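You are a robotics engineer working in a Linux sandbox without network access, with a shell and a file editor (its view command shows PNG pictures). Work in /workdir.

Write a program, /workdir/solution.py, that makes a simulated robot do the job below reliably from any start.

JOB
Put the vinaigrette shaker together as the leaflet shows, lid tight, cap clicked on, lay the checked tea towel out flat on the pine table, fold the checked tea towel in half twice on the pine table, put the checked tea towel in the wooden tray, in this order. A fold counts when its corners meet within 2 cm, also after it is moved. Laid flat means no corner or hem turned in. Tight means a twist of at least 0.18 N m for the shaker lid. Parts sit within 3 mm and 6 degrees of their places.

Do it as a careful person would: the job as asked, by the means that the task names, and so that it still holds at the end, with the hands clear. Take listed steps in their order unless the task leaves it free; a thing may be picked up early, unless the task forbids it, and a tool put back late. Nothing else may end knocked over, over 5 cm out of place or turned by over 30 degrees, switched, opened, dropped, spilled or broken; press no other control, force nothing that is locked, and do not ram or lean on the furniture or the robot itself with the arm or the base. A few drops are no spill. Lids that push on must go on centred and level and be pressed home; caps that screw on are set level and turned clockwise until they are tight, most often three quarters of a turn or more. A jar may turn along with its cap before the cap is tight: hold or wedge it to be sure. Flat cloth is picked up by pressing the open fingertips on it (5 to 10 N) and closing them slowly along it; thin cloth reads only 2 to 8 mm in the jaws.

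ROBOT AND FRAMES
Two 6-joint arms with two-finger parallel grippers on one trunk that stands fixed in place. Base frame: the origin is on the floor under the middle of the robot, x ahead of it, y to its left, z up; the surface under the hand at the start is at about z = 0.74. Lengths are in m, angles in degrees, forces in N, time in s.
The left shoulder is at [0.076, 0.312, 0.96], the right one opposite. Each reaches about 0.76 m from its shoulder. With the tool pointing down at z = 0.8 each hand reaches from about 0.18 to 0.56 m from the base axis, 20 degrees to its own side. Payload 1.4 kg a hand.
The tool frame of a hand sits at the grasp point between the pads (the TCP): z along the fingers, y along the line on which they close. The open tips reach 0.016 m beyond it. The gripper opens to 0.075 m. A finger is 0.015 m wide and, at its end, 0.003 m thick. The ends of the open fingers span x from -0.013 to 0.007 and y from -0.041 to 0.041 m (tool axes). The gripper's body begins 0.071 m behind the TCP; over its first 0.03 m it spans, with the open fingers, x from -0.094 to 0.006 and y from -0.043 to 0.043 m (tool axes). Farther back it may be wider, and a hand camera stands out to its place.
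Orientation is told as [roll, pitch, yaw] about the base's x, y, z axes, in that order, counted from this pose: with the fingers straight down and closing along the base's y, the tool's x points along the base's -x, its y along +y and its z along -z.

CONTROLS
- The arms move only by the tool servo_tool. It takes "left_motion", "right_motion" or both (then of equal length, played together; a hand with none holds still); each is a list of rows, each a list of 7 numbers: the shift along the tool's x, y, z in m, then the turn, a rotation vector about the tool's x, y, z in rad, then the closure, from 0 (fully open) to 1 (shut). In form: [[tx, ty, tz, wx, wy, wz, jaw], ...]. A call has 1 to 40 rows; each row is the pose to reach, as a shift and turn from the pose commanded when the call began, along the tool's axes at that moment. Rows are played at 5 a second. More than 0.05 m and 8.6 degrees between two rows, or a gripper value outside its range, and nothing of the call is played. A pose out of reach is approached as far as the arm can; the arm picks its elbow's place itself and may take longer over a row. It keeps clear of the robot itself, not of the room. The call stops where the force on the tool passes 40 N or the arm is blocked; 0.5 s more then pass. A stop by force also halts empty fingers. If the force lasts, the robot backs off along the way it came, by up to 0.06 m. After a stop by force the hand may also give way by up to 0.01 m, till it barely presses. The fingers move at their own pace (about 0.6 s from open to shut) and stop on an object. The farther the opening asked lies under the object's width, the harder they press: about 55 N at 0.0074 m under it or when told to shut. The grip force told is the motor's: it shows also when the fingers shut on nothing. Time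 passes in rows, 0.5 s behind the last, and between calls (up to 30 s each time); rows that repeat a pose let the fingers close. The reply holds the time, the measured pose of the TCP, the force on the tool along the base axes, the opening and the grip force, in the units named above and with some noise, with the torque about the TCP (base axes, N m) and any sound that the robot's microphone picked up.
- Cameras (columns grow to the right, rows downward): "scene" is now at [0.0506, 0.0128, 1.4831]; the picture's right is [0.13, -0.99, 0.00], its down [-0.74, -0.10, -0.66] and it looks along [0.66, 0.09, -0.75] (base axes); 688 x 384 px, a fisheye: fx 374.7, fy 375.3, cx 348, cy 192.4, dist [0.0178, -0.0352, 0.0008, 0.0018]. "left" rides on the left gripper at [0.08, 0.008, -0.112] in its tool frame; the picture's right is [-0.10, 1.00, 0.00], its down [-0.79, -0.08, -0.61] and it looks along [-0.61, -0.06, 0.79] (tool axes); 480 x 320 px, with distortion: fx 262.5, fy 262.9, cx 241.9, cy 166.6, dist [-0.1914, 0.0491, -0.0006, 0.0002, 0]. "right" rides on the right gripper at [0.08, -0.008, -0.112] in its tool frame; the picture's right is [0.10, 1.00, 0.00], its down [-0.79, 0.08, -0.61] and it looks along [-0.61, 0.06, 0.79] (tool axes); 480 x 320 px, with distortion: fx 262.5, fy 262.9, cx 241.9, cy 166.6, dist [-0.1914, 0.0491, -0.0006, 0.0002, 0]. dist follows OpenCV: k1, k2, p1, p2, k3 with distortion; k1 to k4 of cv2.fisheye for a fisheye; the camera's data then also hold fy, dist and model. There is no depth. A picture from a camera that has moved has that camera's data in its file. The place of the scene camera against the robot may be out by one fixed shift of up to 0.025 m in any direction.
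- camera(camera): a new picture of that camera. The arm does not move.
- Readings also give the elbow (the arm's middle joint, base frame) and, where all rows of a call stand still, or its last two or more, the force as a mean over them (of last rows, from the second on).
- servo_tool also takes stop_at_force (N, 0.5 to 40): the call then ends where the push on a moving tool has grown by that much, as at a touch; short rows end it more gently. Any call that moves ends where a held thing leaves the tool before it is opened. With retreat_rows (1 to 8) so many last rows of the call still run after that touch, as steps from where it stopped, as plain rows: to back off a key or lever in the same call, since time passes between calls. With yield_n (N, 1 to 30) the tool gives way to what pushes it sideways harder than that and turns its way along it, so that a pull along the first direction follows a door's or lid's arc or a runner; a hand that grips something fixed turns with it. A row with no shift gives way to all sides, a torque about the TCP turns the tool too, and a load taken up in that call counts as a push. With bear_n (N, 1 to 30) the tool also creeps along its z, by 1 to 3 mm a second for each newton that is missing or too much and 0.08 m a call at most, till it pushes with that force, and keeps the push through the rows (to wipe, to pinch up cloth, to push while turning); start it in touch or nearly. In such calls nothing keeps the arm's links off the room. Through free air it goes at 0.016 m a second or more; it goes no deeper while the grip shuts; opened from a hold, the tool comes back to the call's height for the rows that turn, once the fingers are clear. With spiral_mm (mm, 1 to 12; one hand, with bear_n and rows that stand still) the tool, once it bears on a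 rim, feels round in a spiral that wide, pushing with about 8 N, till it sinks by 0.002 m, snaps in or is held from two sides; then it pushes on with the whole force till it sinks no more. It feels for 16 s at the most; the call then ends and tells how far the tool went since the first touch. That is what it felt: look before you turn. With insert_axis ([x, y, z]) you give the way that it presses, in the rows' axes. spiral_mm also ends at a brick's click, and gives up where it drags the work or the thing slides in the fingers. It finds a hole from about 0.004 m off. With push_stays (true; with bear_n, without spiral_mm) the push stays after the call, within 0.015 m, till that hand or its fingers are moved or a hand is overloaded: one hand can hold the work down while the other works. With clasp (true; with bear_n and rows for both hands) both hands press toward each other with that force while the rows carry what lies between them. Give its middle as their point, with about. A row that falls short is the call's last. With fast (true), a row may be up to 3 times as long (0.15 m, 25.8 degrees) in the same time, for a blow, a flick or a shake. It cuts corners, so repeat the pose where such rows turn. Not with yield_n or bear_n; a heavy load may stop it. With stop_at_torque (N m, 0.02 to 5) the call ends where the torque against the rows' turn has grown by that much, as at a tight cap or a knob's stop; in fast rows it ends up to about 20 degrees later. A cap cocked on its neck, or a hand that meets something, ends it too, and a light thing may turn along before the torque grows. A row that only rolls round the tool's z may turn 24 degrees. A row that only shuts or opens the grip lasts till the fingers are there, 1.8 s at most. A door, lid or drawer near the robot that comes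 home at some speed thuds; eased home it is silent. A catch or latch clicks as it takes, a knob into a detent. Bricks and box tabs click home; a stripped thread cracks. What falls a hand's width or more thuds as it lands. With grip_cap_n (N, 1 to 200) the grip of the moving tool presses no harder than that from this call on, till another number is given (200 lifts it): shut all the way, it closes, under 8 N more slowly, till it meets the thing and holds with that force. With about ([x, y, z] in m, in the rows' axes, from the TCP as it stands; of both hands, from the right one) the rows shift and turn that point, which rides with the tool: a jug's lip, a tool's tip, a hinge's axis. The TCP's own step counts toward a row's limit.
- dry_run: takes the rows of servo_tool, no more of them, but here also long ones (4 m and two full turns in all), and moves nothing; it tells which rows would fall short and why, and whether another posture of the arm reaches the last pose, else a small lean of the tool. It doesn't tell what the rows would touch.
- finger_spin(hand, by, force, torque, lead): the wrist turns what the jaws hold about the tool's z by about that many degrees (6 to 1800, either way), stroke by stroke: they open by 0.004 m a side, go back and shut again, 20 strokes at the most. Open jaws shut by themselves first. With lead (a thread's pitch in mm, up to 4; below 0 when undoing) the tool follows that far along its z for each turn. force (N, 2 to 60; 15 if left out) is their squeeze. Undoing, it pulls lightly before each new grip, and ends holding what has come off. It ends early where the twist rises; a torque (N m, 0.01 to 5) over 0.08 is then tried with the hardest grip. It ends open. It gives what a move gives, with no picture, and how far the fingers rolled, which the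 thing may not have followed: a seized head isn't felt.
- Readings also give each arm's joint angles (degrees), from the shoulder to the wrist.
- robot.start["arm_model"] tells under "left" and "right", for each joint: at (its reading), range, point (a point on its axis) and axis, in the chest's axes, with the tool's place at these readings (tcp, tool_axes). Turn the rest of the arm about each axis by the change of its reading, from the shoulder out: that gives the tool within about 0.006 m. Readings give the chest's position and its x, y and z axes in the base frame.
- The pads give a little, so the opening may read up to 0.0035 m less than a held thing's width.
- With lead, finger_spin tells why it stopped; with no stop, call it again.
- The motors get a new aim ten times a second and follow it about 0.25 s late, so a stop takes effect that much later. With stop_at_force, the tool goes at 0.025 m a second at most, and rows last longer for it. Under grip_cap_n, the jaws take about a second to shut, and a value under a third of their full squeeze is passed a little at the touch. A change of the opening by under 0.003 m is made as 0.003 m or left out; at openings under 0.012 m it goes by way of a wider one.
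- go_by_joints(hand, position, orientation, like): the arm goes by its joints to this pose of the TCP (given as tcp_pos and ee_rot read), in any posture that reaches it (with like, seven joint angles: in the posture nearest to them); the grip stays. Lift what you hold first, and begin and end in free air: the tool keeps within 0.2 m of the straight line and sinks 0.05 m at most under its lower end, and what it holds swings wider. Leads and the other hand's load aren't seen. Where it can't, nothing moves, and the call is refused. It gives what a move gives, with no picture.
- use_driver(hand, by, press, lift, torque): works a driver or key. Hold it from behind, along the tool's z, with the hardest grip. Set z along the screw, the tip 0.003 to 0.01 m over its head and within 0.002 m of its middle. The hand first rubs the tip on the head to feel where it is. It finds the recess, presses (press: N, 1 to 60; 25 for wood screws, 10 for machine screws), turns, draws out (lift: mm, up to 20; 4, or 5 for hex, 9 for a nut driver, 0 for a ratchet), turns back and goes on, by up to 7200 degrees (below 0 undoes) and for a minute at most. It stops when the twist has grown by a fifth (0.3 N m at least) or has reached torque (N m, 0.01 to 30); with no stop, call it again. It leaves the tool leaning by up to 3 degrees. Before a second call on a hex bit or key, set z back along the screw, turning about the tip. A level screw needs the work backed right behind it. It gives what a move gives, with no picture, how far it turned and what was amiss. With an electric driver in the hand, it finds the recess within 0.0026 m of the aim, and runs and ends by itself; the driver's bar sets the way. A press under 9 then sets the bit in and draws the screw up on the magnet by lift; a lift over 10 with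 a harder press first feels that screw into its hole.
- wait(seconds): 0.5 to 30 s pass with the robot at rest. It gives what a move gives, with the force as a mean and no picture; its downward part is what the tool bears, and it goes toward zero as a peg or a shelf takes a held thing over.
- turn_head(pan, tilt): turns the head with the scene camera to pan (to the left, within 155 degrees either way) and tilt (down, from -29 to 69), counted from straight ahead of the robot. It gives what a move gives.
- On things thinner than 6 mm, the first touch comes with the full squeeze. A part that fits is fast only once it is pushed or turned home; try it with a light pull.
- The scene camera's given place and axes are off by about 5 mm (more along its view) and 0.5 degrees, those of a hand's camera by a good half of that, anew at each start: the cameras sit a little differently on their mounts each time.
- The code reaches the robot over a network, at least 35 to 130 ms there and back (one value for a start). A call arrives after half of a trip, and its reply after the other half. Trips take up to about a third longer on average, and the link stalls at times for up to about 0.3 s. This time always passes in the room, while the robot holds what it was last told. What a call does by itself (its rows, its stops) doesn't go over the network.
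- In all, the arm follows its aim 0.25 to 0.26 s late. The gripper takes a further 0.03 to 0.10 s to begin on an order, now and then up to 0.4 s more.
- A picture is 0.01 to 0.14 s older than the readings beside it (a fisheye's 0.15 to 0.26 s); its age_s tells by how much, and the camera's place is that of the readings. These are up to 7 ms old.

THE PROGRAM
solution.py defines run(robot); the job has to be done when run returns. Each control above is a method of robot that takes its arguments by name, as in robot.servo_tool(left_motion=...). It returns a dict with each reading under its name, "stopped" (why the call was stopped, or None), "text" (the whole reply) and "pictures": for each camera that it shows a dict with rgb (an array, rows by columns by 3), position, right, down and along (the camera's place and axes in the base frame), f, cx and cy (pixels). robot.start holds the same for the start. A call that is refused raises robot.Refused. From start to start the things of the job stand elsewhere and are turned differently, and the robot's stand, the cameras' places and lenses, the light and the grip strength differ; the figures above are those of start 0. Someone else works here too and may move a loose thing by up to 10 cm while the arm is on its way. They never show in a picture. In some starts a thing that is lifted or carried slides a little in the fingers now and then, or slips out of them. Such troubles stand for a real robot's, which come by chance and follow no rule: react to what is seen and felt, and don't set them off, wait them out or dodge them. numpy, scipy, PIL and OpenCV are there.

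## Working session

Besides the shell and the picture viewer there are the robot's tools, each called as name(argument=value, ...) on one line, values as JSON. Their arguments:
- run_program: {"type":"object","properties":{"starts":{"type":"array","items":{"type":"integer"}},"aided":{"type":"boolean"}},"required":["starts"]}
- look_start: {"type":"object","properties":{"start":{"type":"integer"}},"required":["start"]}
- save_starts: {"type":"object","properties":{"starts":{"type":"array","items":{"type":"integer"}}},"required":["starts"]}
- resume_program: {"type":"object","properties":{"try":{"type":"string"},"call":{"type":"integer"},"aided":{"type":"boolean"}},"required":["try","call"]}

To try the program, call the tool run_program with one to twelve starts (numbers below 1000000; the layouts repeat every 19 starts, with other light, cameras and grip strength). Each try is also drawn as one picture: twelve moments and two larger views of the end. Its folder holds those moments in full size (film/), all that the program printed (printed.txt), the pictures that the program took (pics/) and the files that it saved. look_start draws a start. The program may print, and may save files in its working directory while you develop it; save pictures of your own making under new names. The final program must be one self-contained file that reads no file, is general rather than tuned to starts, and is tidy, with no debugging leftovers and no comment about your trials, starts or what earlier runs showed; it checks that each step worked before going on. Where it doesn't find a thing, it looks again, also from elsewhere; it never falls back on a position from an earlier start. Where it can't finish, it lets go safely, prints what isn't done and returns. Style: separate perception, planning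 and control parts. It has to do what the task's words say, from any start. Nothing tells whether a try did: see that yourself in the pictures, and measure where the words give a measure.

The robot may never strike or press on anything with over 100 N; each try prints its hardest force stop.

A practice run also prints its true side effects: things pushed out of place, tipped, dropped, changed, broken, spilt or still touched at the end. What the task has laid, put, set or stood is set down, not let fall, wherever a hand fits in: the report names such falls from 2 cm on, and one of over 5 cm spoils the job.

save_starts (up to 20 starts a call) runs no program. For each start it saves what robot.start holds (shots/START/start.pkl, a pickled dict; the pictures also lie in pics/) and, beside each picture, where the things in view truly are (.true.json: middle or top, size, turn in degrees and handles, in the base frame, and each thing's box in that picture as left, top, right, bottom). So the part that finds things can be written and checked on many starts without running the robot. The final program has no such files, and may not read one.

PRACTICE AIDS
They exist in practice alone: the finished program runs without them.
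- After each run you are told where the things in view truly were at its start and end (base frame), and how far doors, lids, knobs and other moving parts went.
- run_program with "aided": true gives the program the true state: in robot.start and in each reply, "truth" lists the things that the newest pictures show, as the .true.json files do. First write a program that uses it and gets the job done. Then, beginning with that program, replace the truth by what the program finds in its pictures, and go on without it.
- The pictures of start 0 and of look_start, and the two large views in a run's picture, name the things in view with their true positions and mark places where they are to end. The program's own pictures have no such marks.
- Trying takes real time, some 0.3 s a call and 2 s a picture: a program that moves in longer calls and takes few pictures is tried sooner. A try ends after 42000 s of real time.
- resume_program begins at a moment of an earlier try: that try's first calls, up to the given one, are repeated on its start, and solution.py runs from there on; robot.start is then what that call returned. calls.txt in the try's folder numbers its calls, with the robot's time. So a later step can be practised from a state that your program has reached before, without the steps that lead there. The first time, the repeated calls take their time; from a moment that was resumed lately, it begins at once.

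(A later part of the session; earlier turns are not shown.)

```bash
cd /workdir/dev; cat > e9.py <<'E'
from ed import *
F='23_layout.py'
sub(F,'''        self.board, self.tray = board, tray
        colours''','''        colours''')
cut(F,'        self.heights = np.maximum.reduce([','    def follow_tray','''        self.arrange(board, tray)

    def arrange(self, board, tray):
        self.board, self.tray, points = board, tray, WORKTOP.points(TABLE)
        self.heights = np.maximum.reduce([
            BOARD_HEIGHT * (board.distance(points) < 0),
            TRAY_HEIGHT * (abs(tray.distance(points) + 0.003) < 0.008),
            np.minimum(3.2 * WORKTOP.cell * ndimage.distance_transform_edt(self.leaflet) + 0.03, 0.27) * self.leaflet])

''')
sub(F,"            self.tray = tray\n","            self.arrange(self.board, tray)\n")
F='64_stow.py'
s=open('src/'+F).read()
slide=s[s.index('    def slide('):s.index('    def square_up')]
sub(F,slide,'')
sub(F,'class Stower(ClothHandler):','class Slider(ClothHandler):\n    """Slides flat things over the table."""\n\n'+slide+'''    def move_board(self, goal, within):
        """Slides the board till it lies within so much of a Slab."""
        for last in (False, False, False, True):
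            board = find_board(self.rig.look())
            if board is None:
                raise Trouble("the board is not to be seen")
            self.layout.arrange(board, self.layout.tray)
            turn = wrap(goal.yaw - board.yaw, 180)
            trace("board", mm(board.centre - goal.centre), round(turn), level=0)  #DBG
            if norm(board.centre - goal.centre) < within and abs(turn) < 15:
                return
            if last:
                raise Trouble("the board does not slide into place")
            self.slide(board, replace(goal, yaw=board.yaw + turn), BOARD_HEIGHT)


class Stower(Slider):''')
cut(F,'\n    def restore_board',None,'')
sub('32_cloth_planning.py','def room_beyond(','''def plan_clearing(layout, board, shaker):
    """Where the board is to wait, so that the towel has room between it and the tray."""
    lack = 0.025 - plan_spread(layout).distance(board.outline(0.02)[0]).min()
    return replace(board, centre=board.centre + (0, max(min(lack, board.distance(shaker.middle) - 0.06), 0)))


def room_beyond(''')
F='70_run.py'
cut(F,'def stages(rig):','def run(','''def towel_stages(rig, layout, parts):
    """Lays out, folds and stows the towel, all over again if a fold turns out untidy."""
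    slider, aside = Slider(rig, layout, parts.values()), plan_clearing(layout, layout.board, parts[SHAKER])
    for attempt in itertools.count():
        yield STAGES[1]
        with contextlib.suppress(GaveUp):
            repeated(rig, lambda: slider.move_board(aside, 0.04 if attempt else 0.012), slider.free_hands, 1)
        sheet = Spreader(rig, layout, parts.values()).spread(anew=attempt > 0)
        first, second, stower = (kind(rig, layout, parts.values(), sheet.phase) for kind in (FirstFold, SecondFold, Stower))
        set_layers()  #DBG
        trace("flat", round(rig.time), terse(mm(C()[:, 2] - TABLE), *sides()[1:8:2]), level=0)  #DBG
        with contextlib.suppress(*SETBACKS):
            yield STAGES[2]
            sheet = second.persist(second.fold, first.persist(first.fold, sheet, OPEN), HALVED)
            yield STAGES[3]
            stower.persist(stower.stow, sheet, QUARTERED)
            break


def stages(rig):
    """Does the job, and yields the name of each stage as it is begun."""
    yield STAGES[0]
    layout, views = repeated(rig, lambda: calibrate(rig), lambda: withdraw(rig), 3)
    shaker = ShakerJob(rig, layout, views)
    PARTS[0] = shaker.parts  #DBG
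    for step in shaker.steps():
        checkpoint(step.__name__, rig, (layout, shaker.parts))  #DBG
        repeated(rig, step, shaker.free_hands, 12)
    withdraw(rig)
    rig.look(); trace("shaker", round(rig.time), truths("lid", "cap"), level=0); shaker.parts.setdefault(SHAKER, standing(SHAKER, vec(0.4, 0.6, TABLE)))  #DBG
    slider, home = Slider(rig, layout, shaker.parts.values()), layout.board
    yield from towel_stages(rig, layout, shaker.parts)
    yield STAGES[4]
    repeated(rig, lambda: slider.move_board(home, 0.02), slider.free_hands, 3)


STAGES = ("put the shaker together", "lay the towel out flat", "fold the towel twice", "put the towel in the tray",
          "slide the board back to its place")


''')
F='30_planning.py'
sub(F,'''    """How a part is taken, how it is to lie afterward, and the tool's pose that sets it down so."""
    grasp: Pose
    goal: Part
    placing: Pose
''','''    """How a part is taken, how it is to lie afterward, and the tool's pose that sets it down so.

    Where the hand does not fit in that low, the part is let go of `above` its goal.
    """
    grasp: Pose
    goal: Part
    placing: Pose
    above: float = 0
''')
sub(F,'''.backed(0 if kind.tall else 0.009)
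''','''.backed(0 if kind.tall else 0.009)
        pose = pose.shifted(at_height(pose.R[:, 2], 0) * 0.006 * (not kind.tall and part.tilt > 120))
''')
cut(F,'        for most in (105,) if part.kind.tall','def relayings','''        for most, above in QUARTER_TURNS.get(part.kind, [(105, 0)]):
            goal = turned_in_hand(part, grasp, unit(np.cross(UP, grasp.R[:, 2])) * min(part.tilt, most), site)
            if placing := plan_placing(arm, grip_on(part, grasp), Part(goal.kind, goal.pose.raised(above)), room, step=20):
                cost += awkwardness(arm, placing, room, gap_for(part.kind)) + (105 - most) / 4 + above / 0.008
                yield cost, Move(grasp, goal, placing, above)
                break


''')
sub(F,'def raisings(','''QUARTER_TURNS = {STRAINER: [(107, 0), (107, 0.009), (107, 0.017), (100, 0.017), (93, 0.017)],
                 **dict.fromkeys((LID, CAP), [(105, 0), (90, 0), (78, 0)])}


def raisings(''')
sub(F,'''free_places(arm, room, 0.045, 0.1)
''','''free_places(arm, room, 0.045, 0.1)
    costs = costs + 2 * (points[:, 2] > TABLE) * (not kind.tall)
''')
F='52_shaker.py'
sub(F,'''            trace("located"''','''            support -= 0.25 * self.layout.at(part.middle[None], self.layout.heap)[0]
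            trace("located"''')
sub(F,"* (support > 0.55 * kind.doubt)","* (support > (0.8 if part.fallen and not kind.tall else 0.55) * kind.doubt)")
sub(F,'''    def put(self, goal, roll=None):
        """Sets the held part down on the table or the board."""
        self.lower(self.carry(goal, roll=roll), 4)
''','''    def put(self, goal, roll=None, above=0):
        """Sets the held part down on the table or the board."""
        pose = self.carry(Part(goal.kind, goal.pose.raised(above)), roll=roll)
        if above:
            self.rig.straight({self.arm: pose}, pace=0.008)
        else:
            self.lower(pose, 4)
''')
sub(F,"self.arm.joints_for(move.placing)[5])","self.arm.joints_for(move.placing)[5], move.above)")
sub(F,'''    def press(self, part, force, gap):''','''    def fallen_on(self, base, kind, height):
        """The part of this kind, if it has slipped from the fingers onto its seat at this height of its base; or None."""
        if base in self.parts and (kind not in self.parts or self.parts[kind].pose.p[2] > TABLE + 0.07):
            with contextlib.suppress(Trouble):
                return self.inspect(standing(kind, self.parts[base].at(height)))[0]
        return None

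    def press(self, part, force, gap):''')
cut(F,'    def insert_strainer(self):','    def stroke','''    def insert_strainer(self):
        if not self.fallen_on(BOTTLE, STRAINER, STRAINER_SEAT):
            bottle = self.base(BOTTLE, 0.02)
            self.lower(self.bring(standing(STRAINER, bottle.at(STRAINER_SEAT)), bottle), 5, above=0.017)
            self.let_go(STRAINER)
        bottle = self.parts[BOTTLE]
        self.join(bottle, self.press_home(standing(STRAINER, bottle.at(STRAINER_SEAT)), (14, 20, 25), 0.026), OPEN_SHAKER)

''')
sub(F,'''        bottle = self.base(OPEN_SHAKER, 0.5)
''','''        if lid := self.fallen_on(OPEN_SHAKER, LID, LID_SEAT + 1.5 * THREAD_PITCH):
            self.take_off(lid)
        bottle = self.base(OPEN_SHAKER, 0.5)
''')
sub(F,'''        shaker = self.base(SHAKER, 0.15)
''','''        if cap := self.fallen_on(SHAKER, CAP, CAP_SEAT):
            self.take_off(cap)
        shaker = self.base(SHAKER, 0.15)
''')
E
python3 e9.py; cat > z5.py <<'E'
real_run=run; _repeated=repeated; _print=print; FAILED=[]
def print(s,*a):
    if str(s)[0] in '[r' or str(s).startswith(('Stopped','It may','The job')): _print(s,*a)
def repeated(rig,step,recover,tries):
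    if tries<6: return _repeated(rig,step,recover,tries)
    try:
        if not FAILED: _repeated(rig,step,recover,6)
    except Exception: FAILED.append(1); trace('SHAKER FAILED',traceback.format_exc()[-250:],level=0); withdraw(rig)
def body(robot):
    global RNG
    RNG=np.random.default_rng(int(robot.start['pictures']['scene']['rgb'].sum())); real_run(robot)
Rig.PATIENCE=2450; _call=Rig.call; OVER=[]
def call(s,name,**a):
    if s.time>2600 and not OVER: OVER.append(1); raise GaveUp('time')
    return _call(s,name,**a)
Rig.call=call
EXP={1:3,-1:7}
def manners(self,side):
    n=EXP[side]*(self.rig.time<1500); EXP[side]=0
    for k in range(n+5):
        self.trying=k<n-1
        yield Manner(pick(0,0.025),pick(-35,0,30),pick(-25,0,25),pick(0.5,3,6),pick(0.012,0.028,0.045))
_content=Spreader.content
Spreader.manners=manners; Spreader.content=lambda s,t,side: not s.trying and _content(s,t,side)
E
python3 build.py z5.py; grep -n "def pick" -A2 dbg.py y0.py; grep -n "level" dbg.py | head; (timeout 250 python3 g6.py z5.py 2>&1 | tail -40 | cut -c1-200) & (timeout 250 python3 d5.py 2>&1 | tail -12 | cut -c1-200); wait
```

```text
dbg.py:109:def pick(*a): return a[RNG.integers(len(a))]
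dbg.py-110-def terse(*a): return str(a).replace(',','').replace("'",'')[1:-1]
dbg.py-111-LAYERS=[0,1,2,3]
8:def trace(*a, level=1):
11:    if level == 0: print(s)
12:    if level == 2 and a[0] != 'settle': LOG['lines'].pop()
60:    except Exception: trace(traceback.format_exc()[-350:], level=0)
Traceback (most recent call last):
  File "/workdir/dev/g6.py", line 8, in <module>
    for side in (1,-1): print(j.lay_again(j.survey(),side),rig.rows); park(rig)
                              ~~~~~~~~~~~^^^^^^^^^^^^^^^^^
  File "/tmp/sol_dev.py", line 3325, in lay_again
    self.take_corners(corners, each == self.AWAY)
    ~~~~~~~~~~~~~~~~~^^^^^^^^^^^^^^^^^^^^^^^^^^^^
  File "/tmp/sol_dev.py", line 3160, in take_corners
    self.hover(poses)
    ~~~~~~~~~~^^^^^^^
  File "/tmp/sol_dev.py", line 2939, in hover
    self.rig.follow({arm: [overhead(arm, pose.shifted(vec(0, 0.06 * arm.side, 0))), hovering(arm, pose)]
    ~~~~~~~~~~~~~~~^^^^^^^^^^^^^^^^^^^^^^^^^^^^^^^^^^^^^^^^^^^^^^^^^^^^^^^^^^^^^^^^^^^^^^^^^^^^^^^^^^^^^
  File "/tmp/sol_dev.py", line 2348, in follow
    return self.play(tracks, **options)
           ~~~~~~~~~^^^^^^^^^^^^^^^^^^^
  File "/workdir/dev/fake.py", line 28, in guard_play
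    return _play(s,tracks,**o)
  File "/workdir/dev/fake.py", line 22, in play
    return Rig.play(s,tracks,**o)
           ~~~~~~~~^^^^^^^^^^^^^^
  File "/tmp/sol_dev.py", line 2275, in play
    arm.correct_aim()
    ~~~~~~~~~~~~~~~^^
  File "/tmp/sol_dev.py", line 2196, in correct_aim
    doubt = self.doubt + (4 if abs(miss).max() > 5 and stray < 3 else 0.001) * screws @ screws.T
            ^^^^^^^^^^
AttributeError: 'Arm' object has no attribute 'doubt'. Did you mean: 'mount'?
    return _play(s,tracks,**o)
  File "/workdir/dev/fake.py", line 22, in play
    return Rig.play(s,tracks,**o)
           ~~~~~~~~^^^^^^^^^^^^^^
  File "/tmp/sol_dev.py", line 2275, in play
    arm.correct_aim()
    ~~~~~~~~~~~~~~~^^
  File "/tmp/sol_dev.py", line 2196, in correct_aim
    doubt = self.doubt + (4 if abs(miss).max() > 5 and stray < 3 else 0.001) * screws @ screws.T
            ^^^^^^^^^^
AttributeError: 'Arm' object has no attribute 'doubt'. Did you mean: 'mount'?
```

```bash
cd /workdir/dev; sed -i 's/s.room=None; s.worst=1/s.room=None; s.worst=1; [a.lose_aim() for a in s.arms]/' fake.py; cat > e9.py <<'E'
from ed import *
F='64_stow.py'
sub(F,'''        tray = self.layout.tray
        x, y, _ = tray.at(0, TRAY_SIZE[1] / 2 + self.ROOM + sheet.half(0))
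        place = Slab(vec(max(x, self.NEAREST), y), tray.yaw - 90, QUARTERED)
''','''        right, tray = self.rig.right, self.layout.tray
        for room in self.ROOM + np.arange(0, 0.06, 0.01):
            x, y, _ = tray.at(0, TRAY_SIZE[1] / 2 + room + sheet.half(0))
            place = Slab(vec(max(x, self.NEAREST), y), tray.yaw - 90, QUARTERED)
            if right.margin(self.scoop(place)) > 22:
                break
''')
sub(F,"/ 0.022) < leeway:","/ 0.022) < leeway and reached:")
sub(F,"            now = Slab(sheet.at(0, 0)[:2], sheet.yaw, QUARTERED)\n","            now, reached = Slab(sheet.at(0, 0)[:2], sheet.yaw, QUARTERED), right.margin(self.scoop(sheet)) > 7\n")
sub(F,'''    def square_up(''','''    @staticmethod
    def scoop(sheet):
        """The pose from which a finger slides under the middle of the crease."""
        return scooping(sheet.at(sheet.size[0] / 2 - 0.01, 0) + heading(sheet.yaw + 25) * 0.025, sheet.yaw + 90, 0.04)

    def square_up(''')
sub(F,'''        right, inward, edge = self.rig.right, -heading(sheet.yaw), sheet.at(sheet.size[0] / 2, 0)
        way = rotation(UP * 25) @ inward
        start = scooping(edge - way * 0.025 + inward * 0.01, sheet.yaw + 90, 0.04)
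''','''        right, way, start = self.rig.right, heading(sheet.yaw + 205), self.scoop(sheet)
''')
sub(F,"(right.pose.p - start.p) @ inward","(start.p - right.pose.p) @ heading(sheet.yaw)")
E
python3 e9.py; grep -n "    def at" -A4 src/26_cloth.py src/10_geometry.py src/20_view.py | cut -c1-170; python3 build.py z5.py; cat > g9.py <<'E'
from g6 import *
from g8 import LAY
for n in sorted(LAY):
    r,k,S=LAY[n]; rig,j=setup(r,k,Slider); parts=rig.extra[1]
    sh=next((p for kk,p in parts.items() if kk.name=='shaker'),None) or standing(SHAKER,vec(.4,.6,TABLE))
    lay=j.layout; home=lay.board; aside=plan_clearing(lay,home,sh); b=find_board(rig.view)
    msg=''
    try:
        if norm(aside.centre-home.centre)>0.012:
            j.slide(home,aside,BOARD_HEIGHT); lay.arrange(aside,lay.tray); j.slide(aside,home,BOARD_HEIGHT)
    except Trouble as e: msg=e
    sp=plan_spread(lay)
    print(n,mm(aside.centre-home.centre),sh.middle.round(2),mm(aside.distance(sh.middle)),b and (mm(b.centre-home.centre),round(b.yaw-home.yaw)),mm(sp.distance(aside.outline(0.01)[0]).min()),sp.centre.round(2),sp.yaw,msg)
E
(timeout 280 python3 g6.py z5.py 2>&1 | tail -40 | cut -c1-150 | grep -v guard) & (timeout 280 python3 g9.py z5.py 2>&1 | tail -42 | cut -c1-200 > /tmp/o9); wait; cat /tmp/o9
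```

```text
src/26_cloth.py:233:    def at(self, along, across):
src/26_cloth.py-234-        """Where the spot lies that is so far from the middle, along the stripes of `yaw` and to their left."""
src/26_cloth.py-235-        return vec(self.weave.place(self.middle + (along, across)), TABLE)
src/26_cloth.py-236-
src/26_cloth.py-237-    def half(self, axis):
--
src/20_view.py:174:    def at(self, along, across, z=TABLE):
src/20_view.py-175-        """The point that lies so far from the centre, along the length and to the left of it."""
src/20_view.py-176-        return vec(self.centre + (along, across) @ self.axes, z)
src/20_view.py-177-
src/20_view.py-178-    def corners(self):
1 708
  close left [0.206 0.154 0.777] 0.004
  close left [0.198 0.162 0.777] -0.003
  close left [0.198 0.162 0.777] -0.003
  close left [0.198 0.162 0.783] 0.003
-1 1529
[0] balance left 0 0.004
[0] balance right 0 0.004
[0] checked 0 [[358 354] [499 493]] 9 1 near [-3 491] far [6 474] z [13 7 1 5]
the corners of the first fold do not meet 300
[]
[0] both? 24 0.004 [1, 1, 3, 4]
[0] over [10 13] [-2 -2] [-3 3] drag [0 2] [[4 9] [-351 10] [-350 12]] z [4 1 1 3] max 355
[0] checked 0 [[361 358] [248 249]] 5 -6 [[4 9] [-351 2] [-350 4]] z [4 1 1 3] max 355
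the second fold is askew 390
[0] corners [[0 -5] [-9 5] [-16 20] [-8 -7]] 29
x
136_start190 [ 0.222 -0.377  0.74 ] [ 0.236 -0.356  0.818] 45 [-18. -18.   0.] [0.   0.   0.21]
136_start190 [ 0.32  -0.179  0.74 ] [ 0.341 -0.193  0.818] -45 [-18.  18.   0.] [0.   0.   0.21]
136_start192 [ 0.208 -0.256  0.74 ] [ 0.228 -0.239  0.815] 30 [-23. -13.   0.] [0.   0.   0.21]
136_start192 [ 0.32  -0.055  0.74 ] [ 0.342 -0.07   0.815] -45 [-18.  18.   0.] [0.   0.   0.21]
136_start204 [ 0.197 -0.419  0.74 ] [ 0.22  -0.406  0.812] 15 [-25.  -7.   0.] [0.   0.   0.21]
136_start204 [ 0.32 -0.22  0.74] [ 0.343 -0.233  0.812] -45 [-18.  18.   0.] [0.   0.   0.21]
136_start203 [ 0.189 -0.312  0.74 ] [ 0.217 -0.305  0.813] 0 [-26.   0.   0.] [0.   0.   0.21]
136_start203 [ 0.32  -0.066  0.74 ] [ 0.345 -0.081  0.813] -45 [-18.  18.   0.] [0.   0.   0.21]
0 [0, 27] [0.38 0.45 0.81] 91 ([0, 0], 2) 20 [ 0.41 -0.07] 0 
1 [0, 40] [0.38 0.45 0.81] 60 ([-1, -1], 1) 8 [ 0.41 -0.04] -4 
2 [0, 56] [0.34 0.5  0.81] 60 ([-2, -1], 0) -9 [0.41 0.03] -4 
3 [0, 24] [0.38 0.45 0.81] 92 ([-2, 1], 0) 18 [ 0.41 -0.07] 2 
4 [0, 31] [0.38 0.45 0.81] 84 ([-1, -2], 0) 15 [ 0.41 -0.07] -2 
5 [0, 26] [0.34 0.5  0.81] 97 ([1, -2], 1) 18 [ 0.41 -0.03] -2 
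6 [0, 21] [0.38 0.45 0.81] 70 ([-1, 1], 1) 25 [ 0.41 -0.06] -6 
7 [0, 39] [0.38 0.45 0.81] 61 ([3, 0], 1) -16 [ 0.41 -0.01] -4 
8 [0, 5] [0.38 0.45 0.81] 104 ([-1, -2], -2) 25 [ 0.41 -0.09] 0 
9 [0, 49] [0.3  0.54 0.81] 62 ([-2, -2], 1) 20 [0.41 0.03] -2 
10 [0, 10] [0.4  0.6  0.81] 255 ([0, -2], 0) 25 [ 0.41 -0.09] 0 
11 [0, 37] [0.38 0.45 0.81] 82 ([1, 1], -1) 16 [ 0.41 -0.07] -2 
12 [0, 59] [0.38 0.45 0.81] 60 ([-2, -2], 2) 20 [ 0.41 -0.04] 0 
13 [0, 40] [0.31 0.54 0.81] 66 ([0, -2], 0) 20 [0.41 0.04] 0 
14 [0, 57] [0.39 0.4  0.81] 79 ([-2, -1], 0) 20 [ 0.41 -0.11] 0 
15 [0, 22] [0.38 0.45 0.81] 65 ([-2, -1], 1) 14 [ 0.41 -0.06] 2 
16 [0, 57] [0.4  0.35 0.81] 60 ([0, -1], 1) -2 [ 0.41 -0.12] -2 
17 [0, 59] [0.38 0.45 0.81] 60 ([1, 0], 0) 1 [ 0.41 -0.02] 0 
18 [0, 52] [0.41 0.35 0.81] 60 ([0, 1], 0) 11 [ 0.41 -0.14] 2 
```

```bash
cd /workdir/dev; cat > g10.py <<'E'
from g6 import *
from g8 import LAY
for n in sorted(LAY):
    r,k,S=LAY[n]; arms=S[0]; lay,parts=S[2][:2]
    class R: pass
    rig=R(); rig.arms=arms; rig.left,rig.right=arms
    sh=next((p for kk,p in parts.items() if kk.name=='shaker'),None) or standing(SHAKER,vec(.4,.6,TABLE))
    lay.arrange(plan_clearing(lay,lay.board,sh),lay.tray)
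    j=Spreader(rig,lay,parts.values()); out=[]
    for a in arms: j.grips[a]=Grip(Station(fingertips(a),-45*a.side,UPRIGHT),j.place.yaw-a.side*45,0)
    for short in (0.055,0.04,0.025):
        for a in arms:
            e=j.station(a,0.175-short-j.DROP,0.008,0.45,45); on=heading(j.place.yaw+a.side*135)*0.023
            p=plan_landing(arms,a,e,on,j.room); out.append('None' if p is e else f'{norm(p.lean):.0f}/{p.yaw-e.yaw:.0f}')
        out.append('|')
    print(n,*out)
E
timeout 280 python3 g10.py z5.py; sed -n 40,90p src/30_planning.py
```

```text
0 40/15 40/0 | 40/0 40/0 | 32/0 32/0 |
1 32/0 None | 24/0 40/-15 | 24/0 40/0 |
2 None None | 24/0 40/0 | 24/0 40/0 |
3 None 40/0 | 40/0 32/0 | 40/0 24/0 |
4 40/15 40/0 | 40/0 40/0 | 40/0 32/0 |
5 40/0 40/0 | 32/0 32/0 | 24/0 24/0 |
6 32/0 None | 24/0 40/0 | 16/0 40/0 |
7 40/-30 None | 32/0 40/0 | 24/0 32/0 |
8 40/0 None | 40/0 40/0 | 32/0 32/0 |
9 40/15 None | 40/0 40/0 | 32/0 40/0 |
10 None 40/-15 | 32/0 40/0 | 32/0 32/0 |
11 40/0 None | 40/0 40/-15 | 32/0 40/0 |
12 40/0 40/-15 | 32/0 32/0 | 24/0 32/0 |
13 40/0 40/0 | 32/0 40/0 | 24/0 32/0 |
14 None 40/0 | 40/0 32/0 | 40/0 24/0 |
15 40/0 40/0 | 40/0 32/0 | 32/0 24/0 |
16 32/30 40/-15 | None 40/0 | 24/0 32/0 |
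17 40/0 40/0 | 32/30 32/0 | 40/-30 24/0 |
18 32/0 40/-15 | 32/0 40/0 | 32/0 32/0 |

class Room:
    """What a gripper has to keep clear of. `hard` is the same without the heaped towel."""

    def __init__(self, layout, parts, heap=True):
        heights = layout.heights * (layout.heights > BOARD_HEIGHT)
        if heap:
            depth = WORKTOP.cell * ndimage.distance_transform_edt(layout.heap)
            heights = np.maximum(heights, np.minimum(2 * depth, 0.075))
        self.layout, self.hard = layout, Room(layout, parts, False) if heap else self
        points = np.vstack([WORKTOP.points(TABLE + heights)[heights > 0]] + [part.surface() for part in parts])
        self.tree, self.plan = cKDTree(points), cKDTree(points[:, :2])

    def distance(self, points):
        """How far the nearest of the points is from anything but the table, up to 3 cm."""
        return min(self.tree.query(points, distance_upper_bound=0.03)[0].min(), platform_gaps(points).min(), 0.03)

    def clearance(self, pose, gap):
        """The same for a gripper. Its fingertips may come near the table, the rest of it not."""
        local = gripper_points(gap)
        points = pose.to_base(local)
        over = points[:, 2] - TABLE - BOARD_HEIGHT * (self.layout.board.distance(points) < 0)
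        return min(self.distance(points), (over + 0.008 * (local[:, 2] > -0.01)).min())

    def elbow_room(self, places):
        """The level distance of places from the nearest thing."""
        return self.plan.query(np.asarray(places)[..., :2])[0]


def body_gaps(balls):
    """How much room an arm's balls have before the robot keeps them from its own platform and trunk."""
    x, y, z = balls.T
    beyond = np.array([[x - 0.181, z - 0.854], [x, abs(y) - 0.2]])
    return np.linalg.norm(np.maximum(beyond, 0), axis=1).min(0) - Chain.RADII


def arm_gaps(postures):
    """The room between the two arms at {arm: joint angles}: for each ball of one, and for the grippers' bodies."""
    these, those = (arm.chain.balls(q) for arm, q in postures.items())
    this, that = (arm.chain.forward(q) for arm, q in postures.items())
    points = that.to_local(this.to_base(SNUG_POINTS))
    beyond = [abs(points - np.mean(box, 1)) - np.ptp(box, axis=1) / 2 for box in SNUG_BOXES]
    bodies = [(norm(np.maximum(each, 0)) + np.minimum(each.max(1), 0)).min() for each in beyond]
    return vec((norm(these[:, None] - those) - Chain.RADII[:, None] - Chain.RADII).min(0), bodies)


def arm_gap(arms, poses):
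    """The least room between the two arms at {arm: Pose}; an arm that is not named stays where it is."""
    return arm_gaps({arm: arm.joints_for(poses[arm]) if arm in poses else arm.goal for arm in arms}).min()
```

```bash
cd /workdir/dev; cat > e9.py <<'E'
from ed import *
F='60_towel.py'
sub(F,"half - 0.055","half - 0.018")
sub(F,"laying(self.DROP, abs(first - start), 0.018)","laying(self.DROP, abs(first - start) + manner.run, 0.018)")
sub(F,"first + side * (self.DROP + ahead), height","first + side * (self.DROP + ahead + manner.run * share), height")
sub(F,"    pace: float = 0.016\n","    pace: float = 0.016\n    run: float = 0\n")
sub(F,'''        Toward the robot it is laid short of its place, to make room for the run-in. The hands part as they open, so
        that no finger pushes slack into a hem. Beside the board they stay in the air.''','''        The hands part as they open, so that no finger pushes slack into a hem. Beside the board they stay in the air.''')
sub(F,"self.layout.board.distance(ends[arm].point) > 0.05]","self.layout.board.distance(ends[arm].point) > 0.04]")
E
python3 e9.py; sed -i 's/pick(0.012,0.028,0.045))/pick(0.012,0.028,0.045),pick(0,0.05))/' z5.py; python3 build.py z5.py; cat > d11.py <<'E'
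from env import *
for r in sys.argv[1:]:
    L=load_log(r); lay=unplain(pickle.loads(L['states']['start_lid'][1]))[2][0]; out=[]
    for l in open(f'../runs/{r}/trace.txt'):
        w=l.split()
        if len(w)>2 and w[1]=='located' and w[2] in ('bottle','shaker'):
            n=int(w[0][1:-1]); vs=[v for v in L['views'] if not v.fisheye and v.call<=n][-2:]
            m=np.array([float(x) for x in l.split('[')[2].split(']')[0].split()])
            kind,h=(LID,LID_SEAT+0.006) if w[3]=='with' else (STRAINER,STRAINER_SEAT) if w[2]=='bottle' else (CAP,CAP_SEAT)
            if m[2]<0.79: continue
            z=TABLE+BOARD_HEIGHT*(lay.board.distance(m)<0); seat=standing(kind,vec(m[:2],z+h))
            p,s=fit_seated(seat,[Cues(v,lay) for v in vs]); out.append(f'{kind.name} {s/kind.doubt:.2f} {mm(p.middle-seat.middle)}')
    print(r,*out)
E
(timeout 200 python3 d11.py 139_start220 139_start222 139_start223 139_start226 139_start219 139_start224 2>&1 | tail | cut -c1-300 > /tmp/o9) & (timeout 280 python3 d5.py 2>&1 | tail -12 | cut -c1-200); wait; cat /tmp/o9
```

```text
135_start173 0.68 err [ 1.5 -1.3 -1.8] t91/90 0.1   guard 0.024 5 6 0.013 [array([0.357, 0.22 , 0.899])]
ok 1398 the lid is not to be found;the shaker is not to be found;the bottle with the strainer is not to be found;
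135_start175 0.65 err [ 2.4  0.7 -1. ] t92/90 0.2 ok 1456 the shaker is not to be found;the bottle with the strainer is not to be found;
135_start176 0.61 err [ 1.8 -3.6 -1.8] t92/90 0.2 ok 1420 
135_start179 0.6 err [ 0.3 -2.   0.5] t89/90 0.2   guard 0.019 5 6 0.012 [array([0.353, 0.224, 0.905])]
  guard 0.025 0 6 0.011 [array([0.317, 0.164, 0.903])]
ok 1434 
135_start183 0.55 err [ 0.8 -2.5  1.8] t89/90 0.2   guard 0.027 5 6 0.014 [array([0.362, 0.22 , 0.887])]
ok 1464 
135_start188 0.5 err [ 1.3 -1.8  0.1] t88/90 0.2 ok 1462 
139_start220 strainer 0.46 [0, 0, -4] strainer 0.59 [-2, 1, 0] lid 0.00 [0, 0, 0] cap 0.40 [-15, 1, 8] cap 0.34 [-14, -1, 4] cap 0.41 [-9, -12, 3]
139_start222 strainer 0.55 [-1, 1, -2] strainer 0.58 [-2, 0, -1] lid 0.00 [0, 0, 0] cap 0.39 [-14, -4, 7] cap 0.35 [-15, -3, 5] cap 0.45 [-15, -2, 3]
139_start223 strainer 0.56 [-2, 1, -1] strainer 0.66 [-1, 1, -1] lid 0.00 [0, 0, 0] lid 0.00 [0, 0, 0] cap 0.44 [-18, -4, 9] cap 0.46 [-16, -2, 12] cap 0.46 [-19, -4, 14]
139_start226 strainer 0.76 [-1, -1, -3] lid 0.00 [0, 0, 0] cap 0.39 [-9, -12, 4] cap 0.44 [-16, -6, 11] cap 0.40 [-9, -12, 3]
139_start219 strainer 0.56 [-2, 1, -2] strainer 0.49 [-2, 0, -2] strainer 1.38 [0, -2, 4] strainer 0.54 [-2, 1, 0] strainer 0.53 [-2, 1, -1] strainer 0.56 [-3, 1, -1]
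139_start224 strainer 0.52 [-2, -1, -3] strainer 0.37 [-2, 1, -1] strainer 0.37 [-2, 1, -1] lid 0.00 [0, 0, 0] cap 0.34 [10, 10, 5] cap 0.45 [-8, -15, 13] cap 0.47 [-19, -7, 13]
```

```bash
cd /workdir/dev; cat > e9.py <<'E'
from ed import *
F='52_shaker.py'
sub(F,"def inspect(self, seat):","def inspect(self, seat, least=0.85):")
sub(F,"if support < 0.85 * seat.kind.doubt:","if support < least * seat.kind.doubt:")
sub(F,"self.parts[base].at(height)))[0]","self.parts[base].at(height)), 1)[0]")
F='60_towel.py'
sub(F,"    def open_out(self, cloth):","    def open_out(self, cloth, choice):")
sub(F,'''        first = next((corner for corner in first_corners(cloth) if self.corner_pose(right, corner, False)), None)
''','''        *_, first = None, *itertools.islice((each for each in first_corners(cloth) if self.corner_pose(right, each, False)), choice + 1)
''')
sub(F,"side, passes, touches = self.BACK, 0, [None] * 4 * anew","side, passes, setbacks, touches = self.BACK, 0, 0, [None] * 4 * anew")
sub(F,'''                        self.open_out(cloth)
                park(self.rig)
''','''                        self.open_out(cloth, setbacks // 2 % 4)
                park(self.rig)
                setbacks = 0
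''')
sub(F,"side, passes = -side, passes + 1","side, passes, setbacks = -side, passes + 1, setbacks + 1")
E
python3 e9.py; python3 build.py z5.py; cat > g11.py <<'E'
from g6 import *
rig,j=setup('136_start190','Stower538',Stower); s=j.measure(0); set_layers()
try: j.stow(s)
except Trouble as e: print(e)
s.yaw
t=j.layout.tray; x,y,_=t.at(0,0.33); sl=Slab(vec(x,y),t.yaw-90,QUARTERED); print(j.take_crease(sl)); j.draw_in(); j.leave_crease()
rig,j=setup('139_start226',[k for k in load_log('139_start226',False)['states'] if k.startswith('laid')][0],Spreader)
parts={SHAKER:list(rig.extra[1].values())[0]}
_c=FakeRig.call
def call(s,name,**a): s.time+=40; return _c(s,name,**a)
FakeRig.call=call
try:
    for st in towel_stages(rig,j.layout,parts): print(st)
except GaveUp as e: print('gave up',e)
E
(timeout 280 python3 g11.py z5.py 2>&1 | tail -22 | cut -c1-200 > /tmp/o9) & (timeout 280 python3 g7.py z5.py 137_start206 2>&1 | tail -12 | cut -c1-200); wait; cat /tmp/o9
```

```text
  guard 0.236 10 28 0.0 [array([0.174, 0.114, 1.115]), array([ 0.162, -0.338,  1.107])]
  guard 0.226 9 29 0.0 [array([0.174, 0.114, 1.115]), array([ 0.162, -0.338,  1.107])]
  guard 0.225 9 29 0.0 [array([0.174, 0.114, 1.115]), array([ 0.162, -0.338,  1.107])]
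  guard 0.228 9 29 0.0 [array([0.174, 0.114, 1.115]), array([ 0.162, -0.338,  1.107])]
137_start206 ok 1672
the folded towel does not slide into place
  close right [ 0.357 -0.236  0.774] 0.002
  close right [ 0.357 -0.236  0.771] 0.001
  close right [ 0.357 -0.236  0.771] 0.001
  close right [ 0.356 -0.234  0.771] 0.002
[0] shut 0.004 [[-2 4] [-3 -6] [-1 -2]] z [10 1 1 5] max 11
True
lay the towel out flat
[0] board [1, -58] 0
[0] board [1, -58] 0
[0] board [1, -58] 0
[0] board [1, -58] 0
[0] TROUBLE 1440 the board does not slide into place ['move_board']
gave up the towel does not come to lie flat
```

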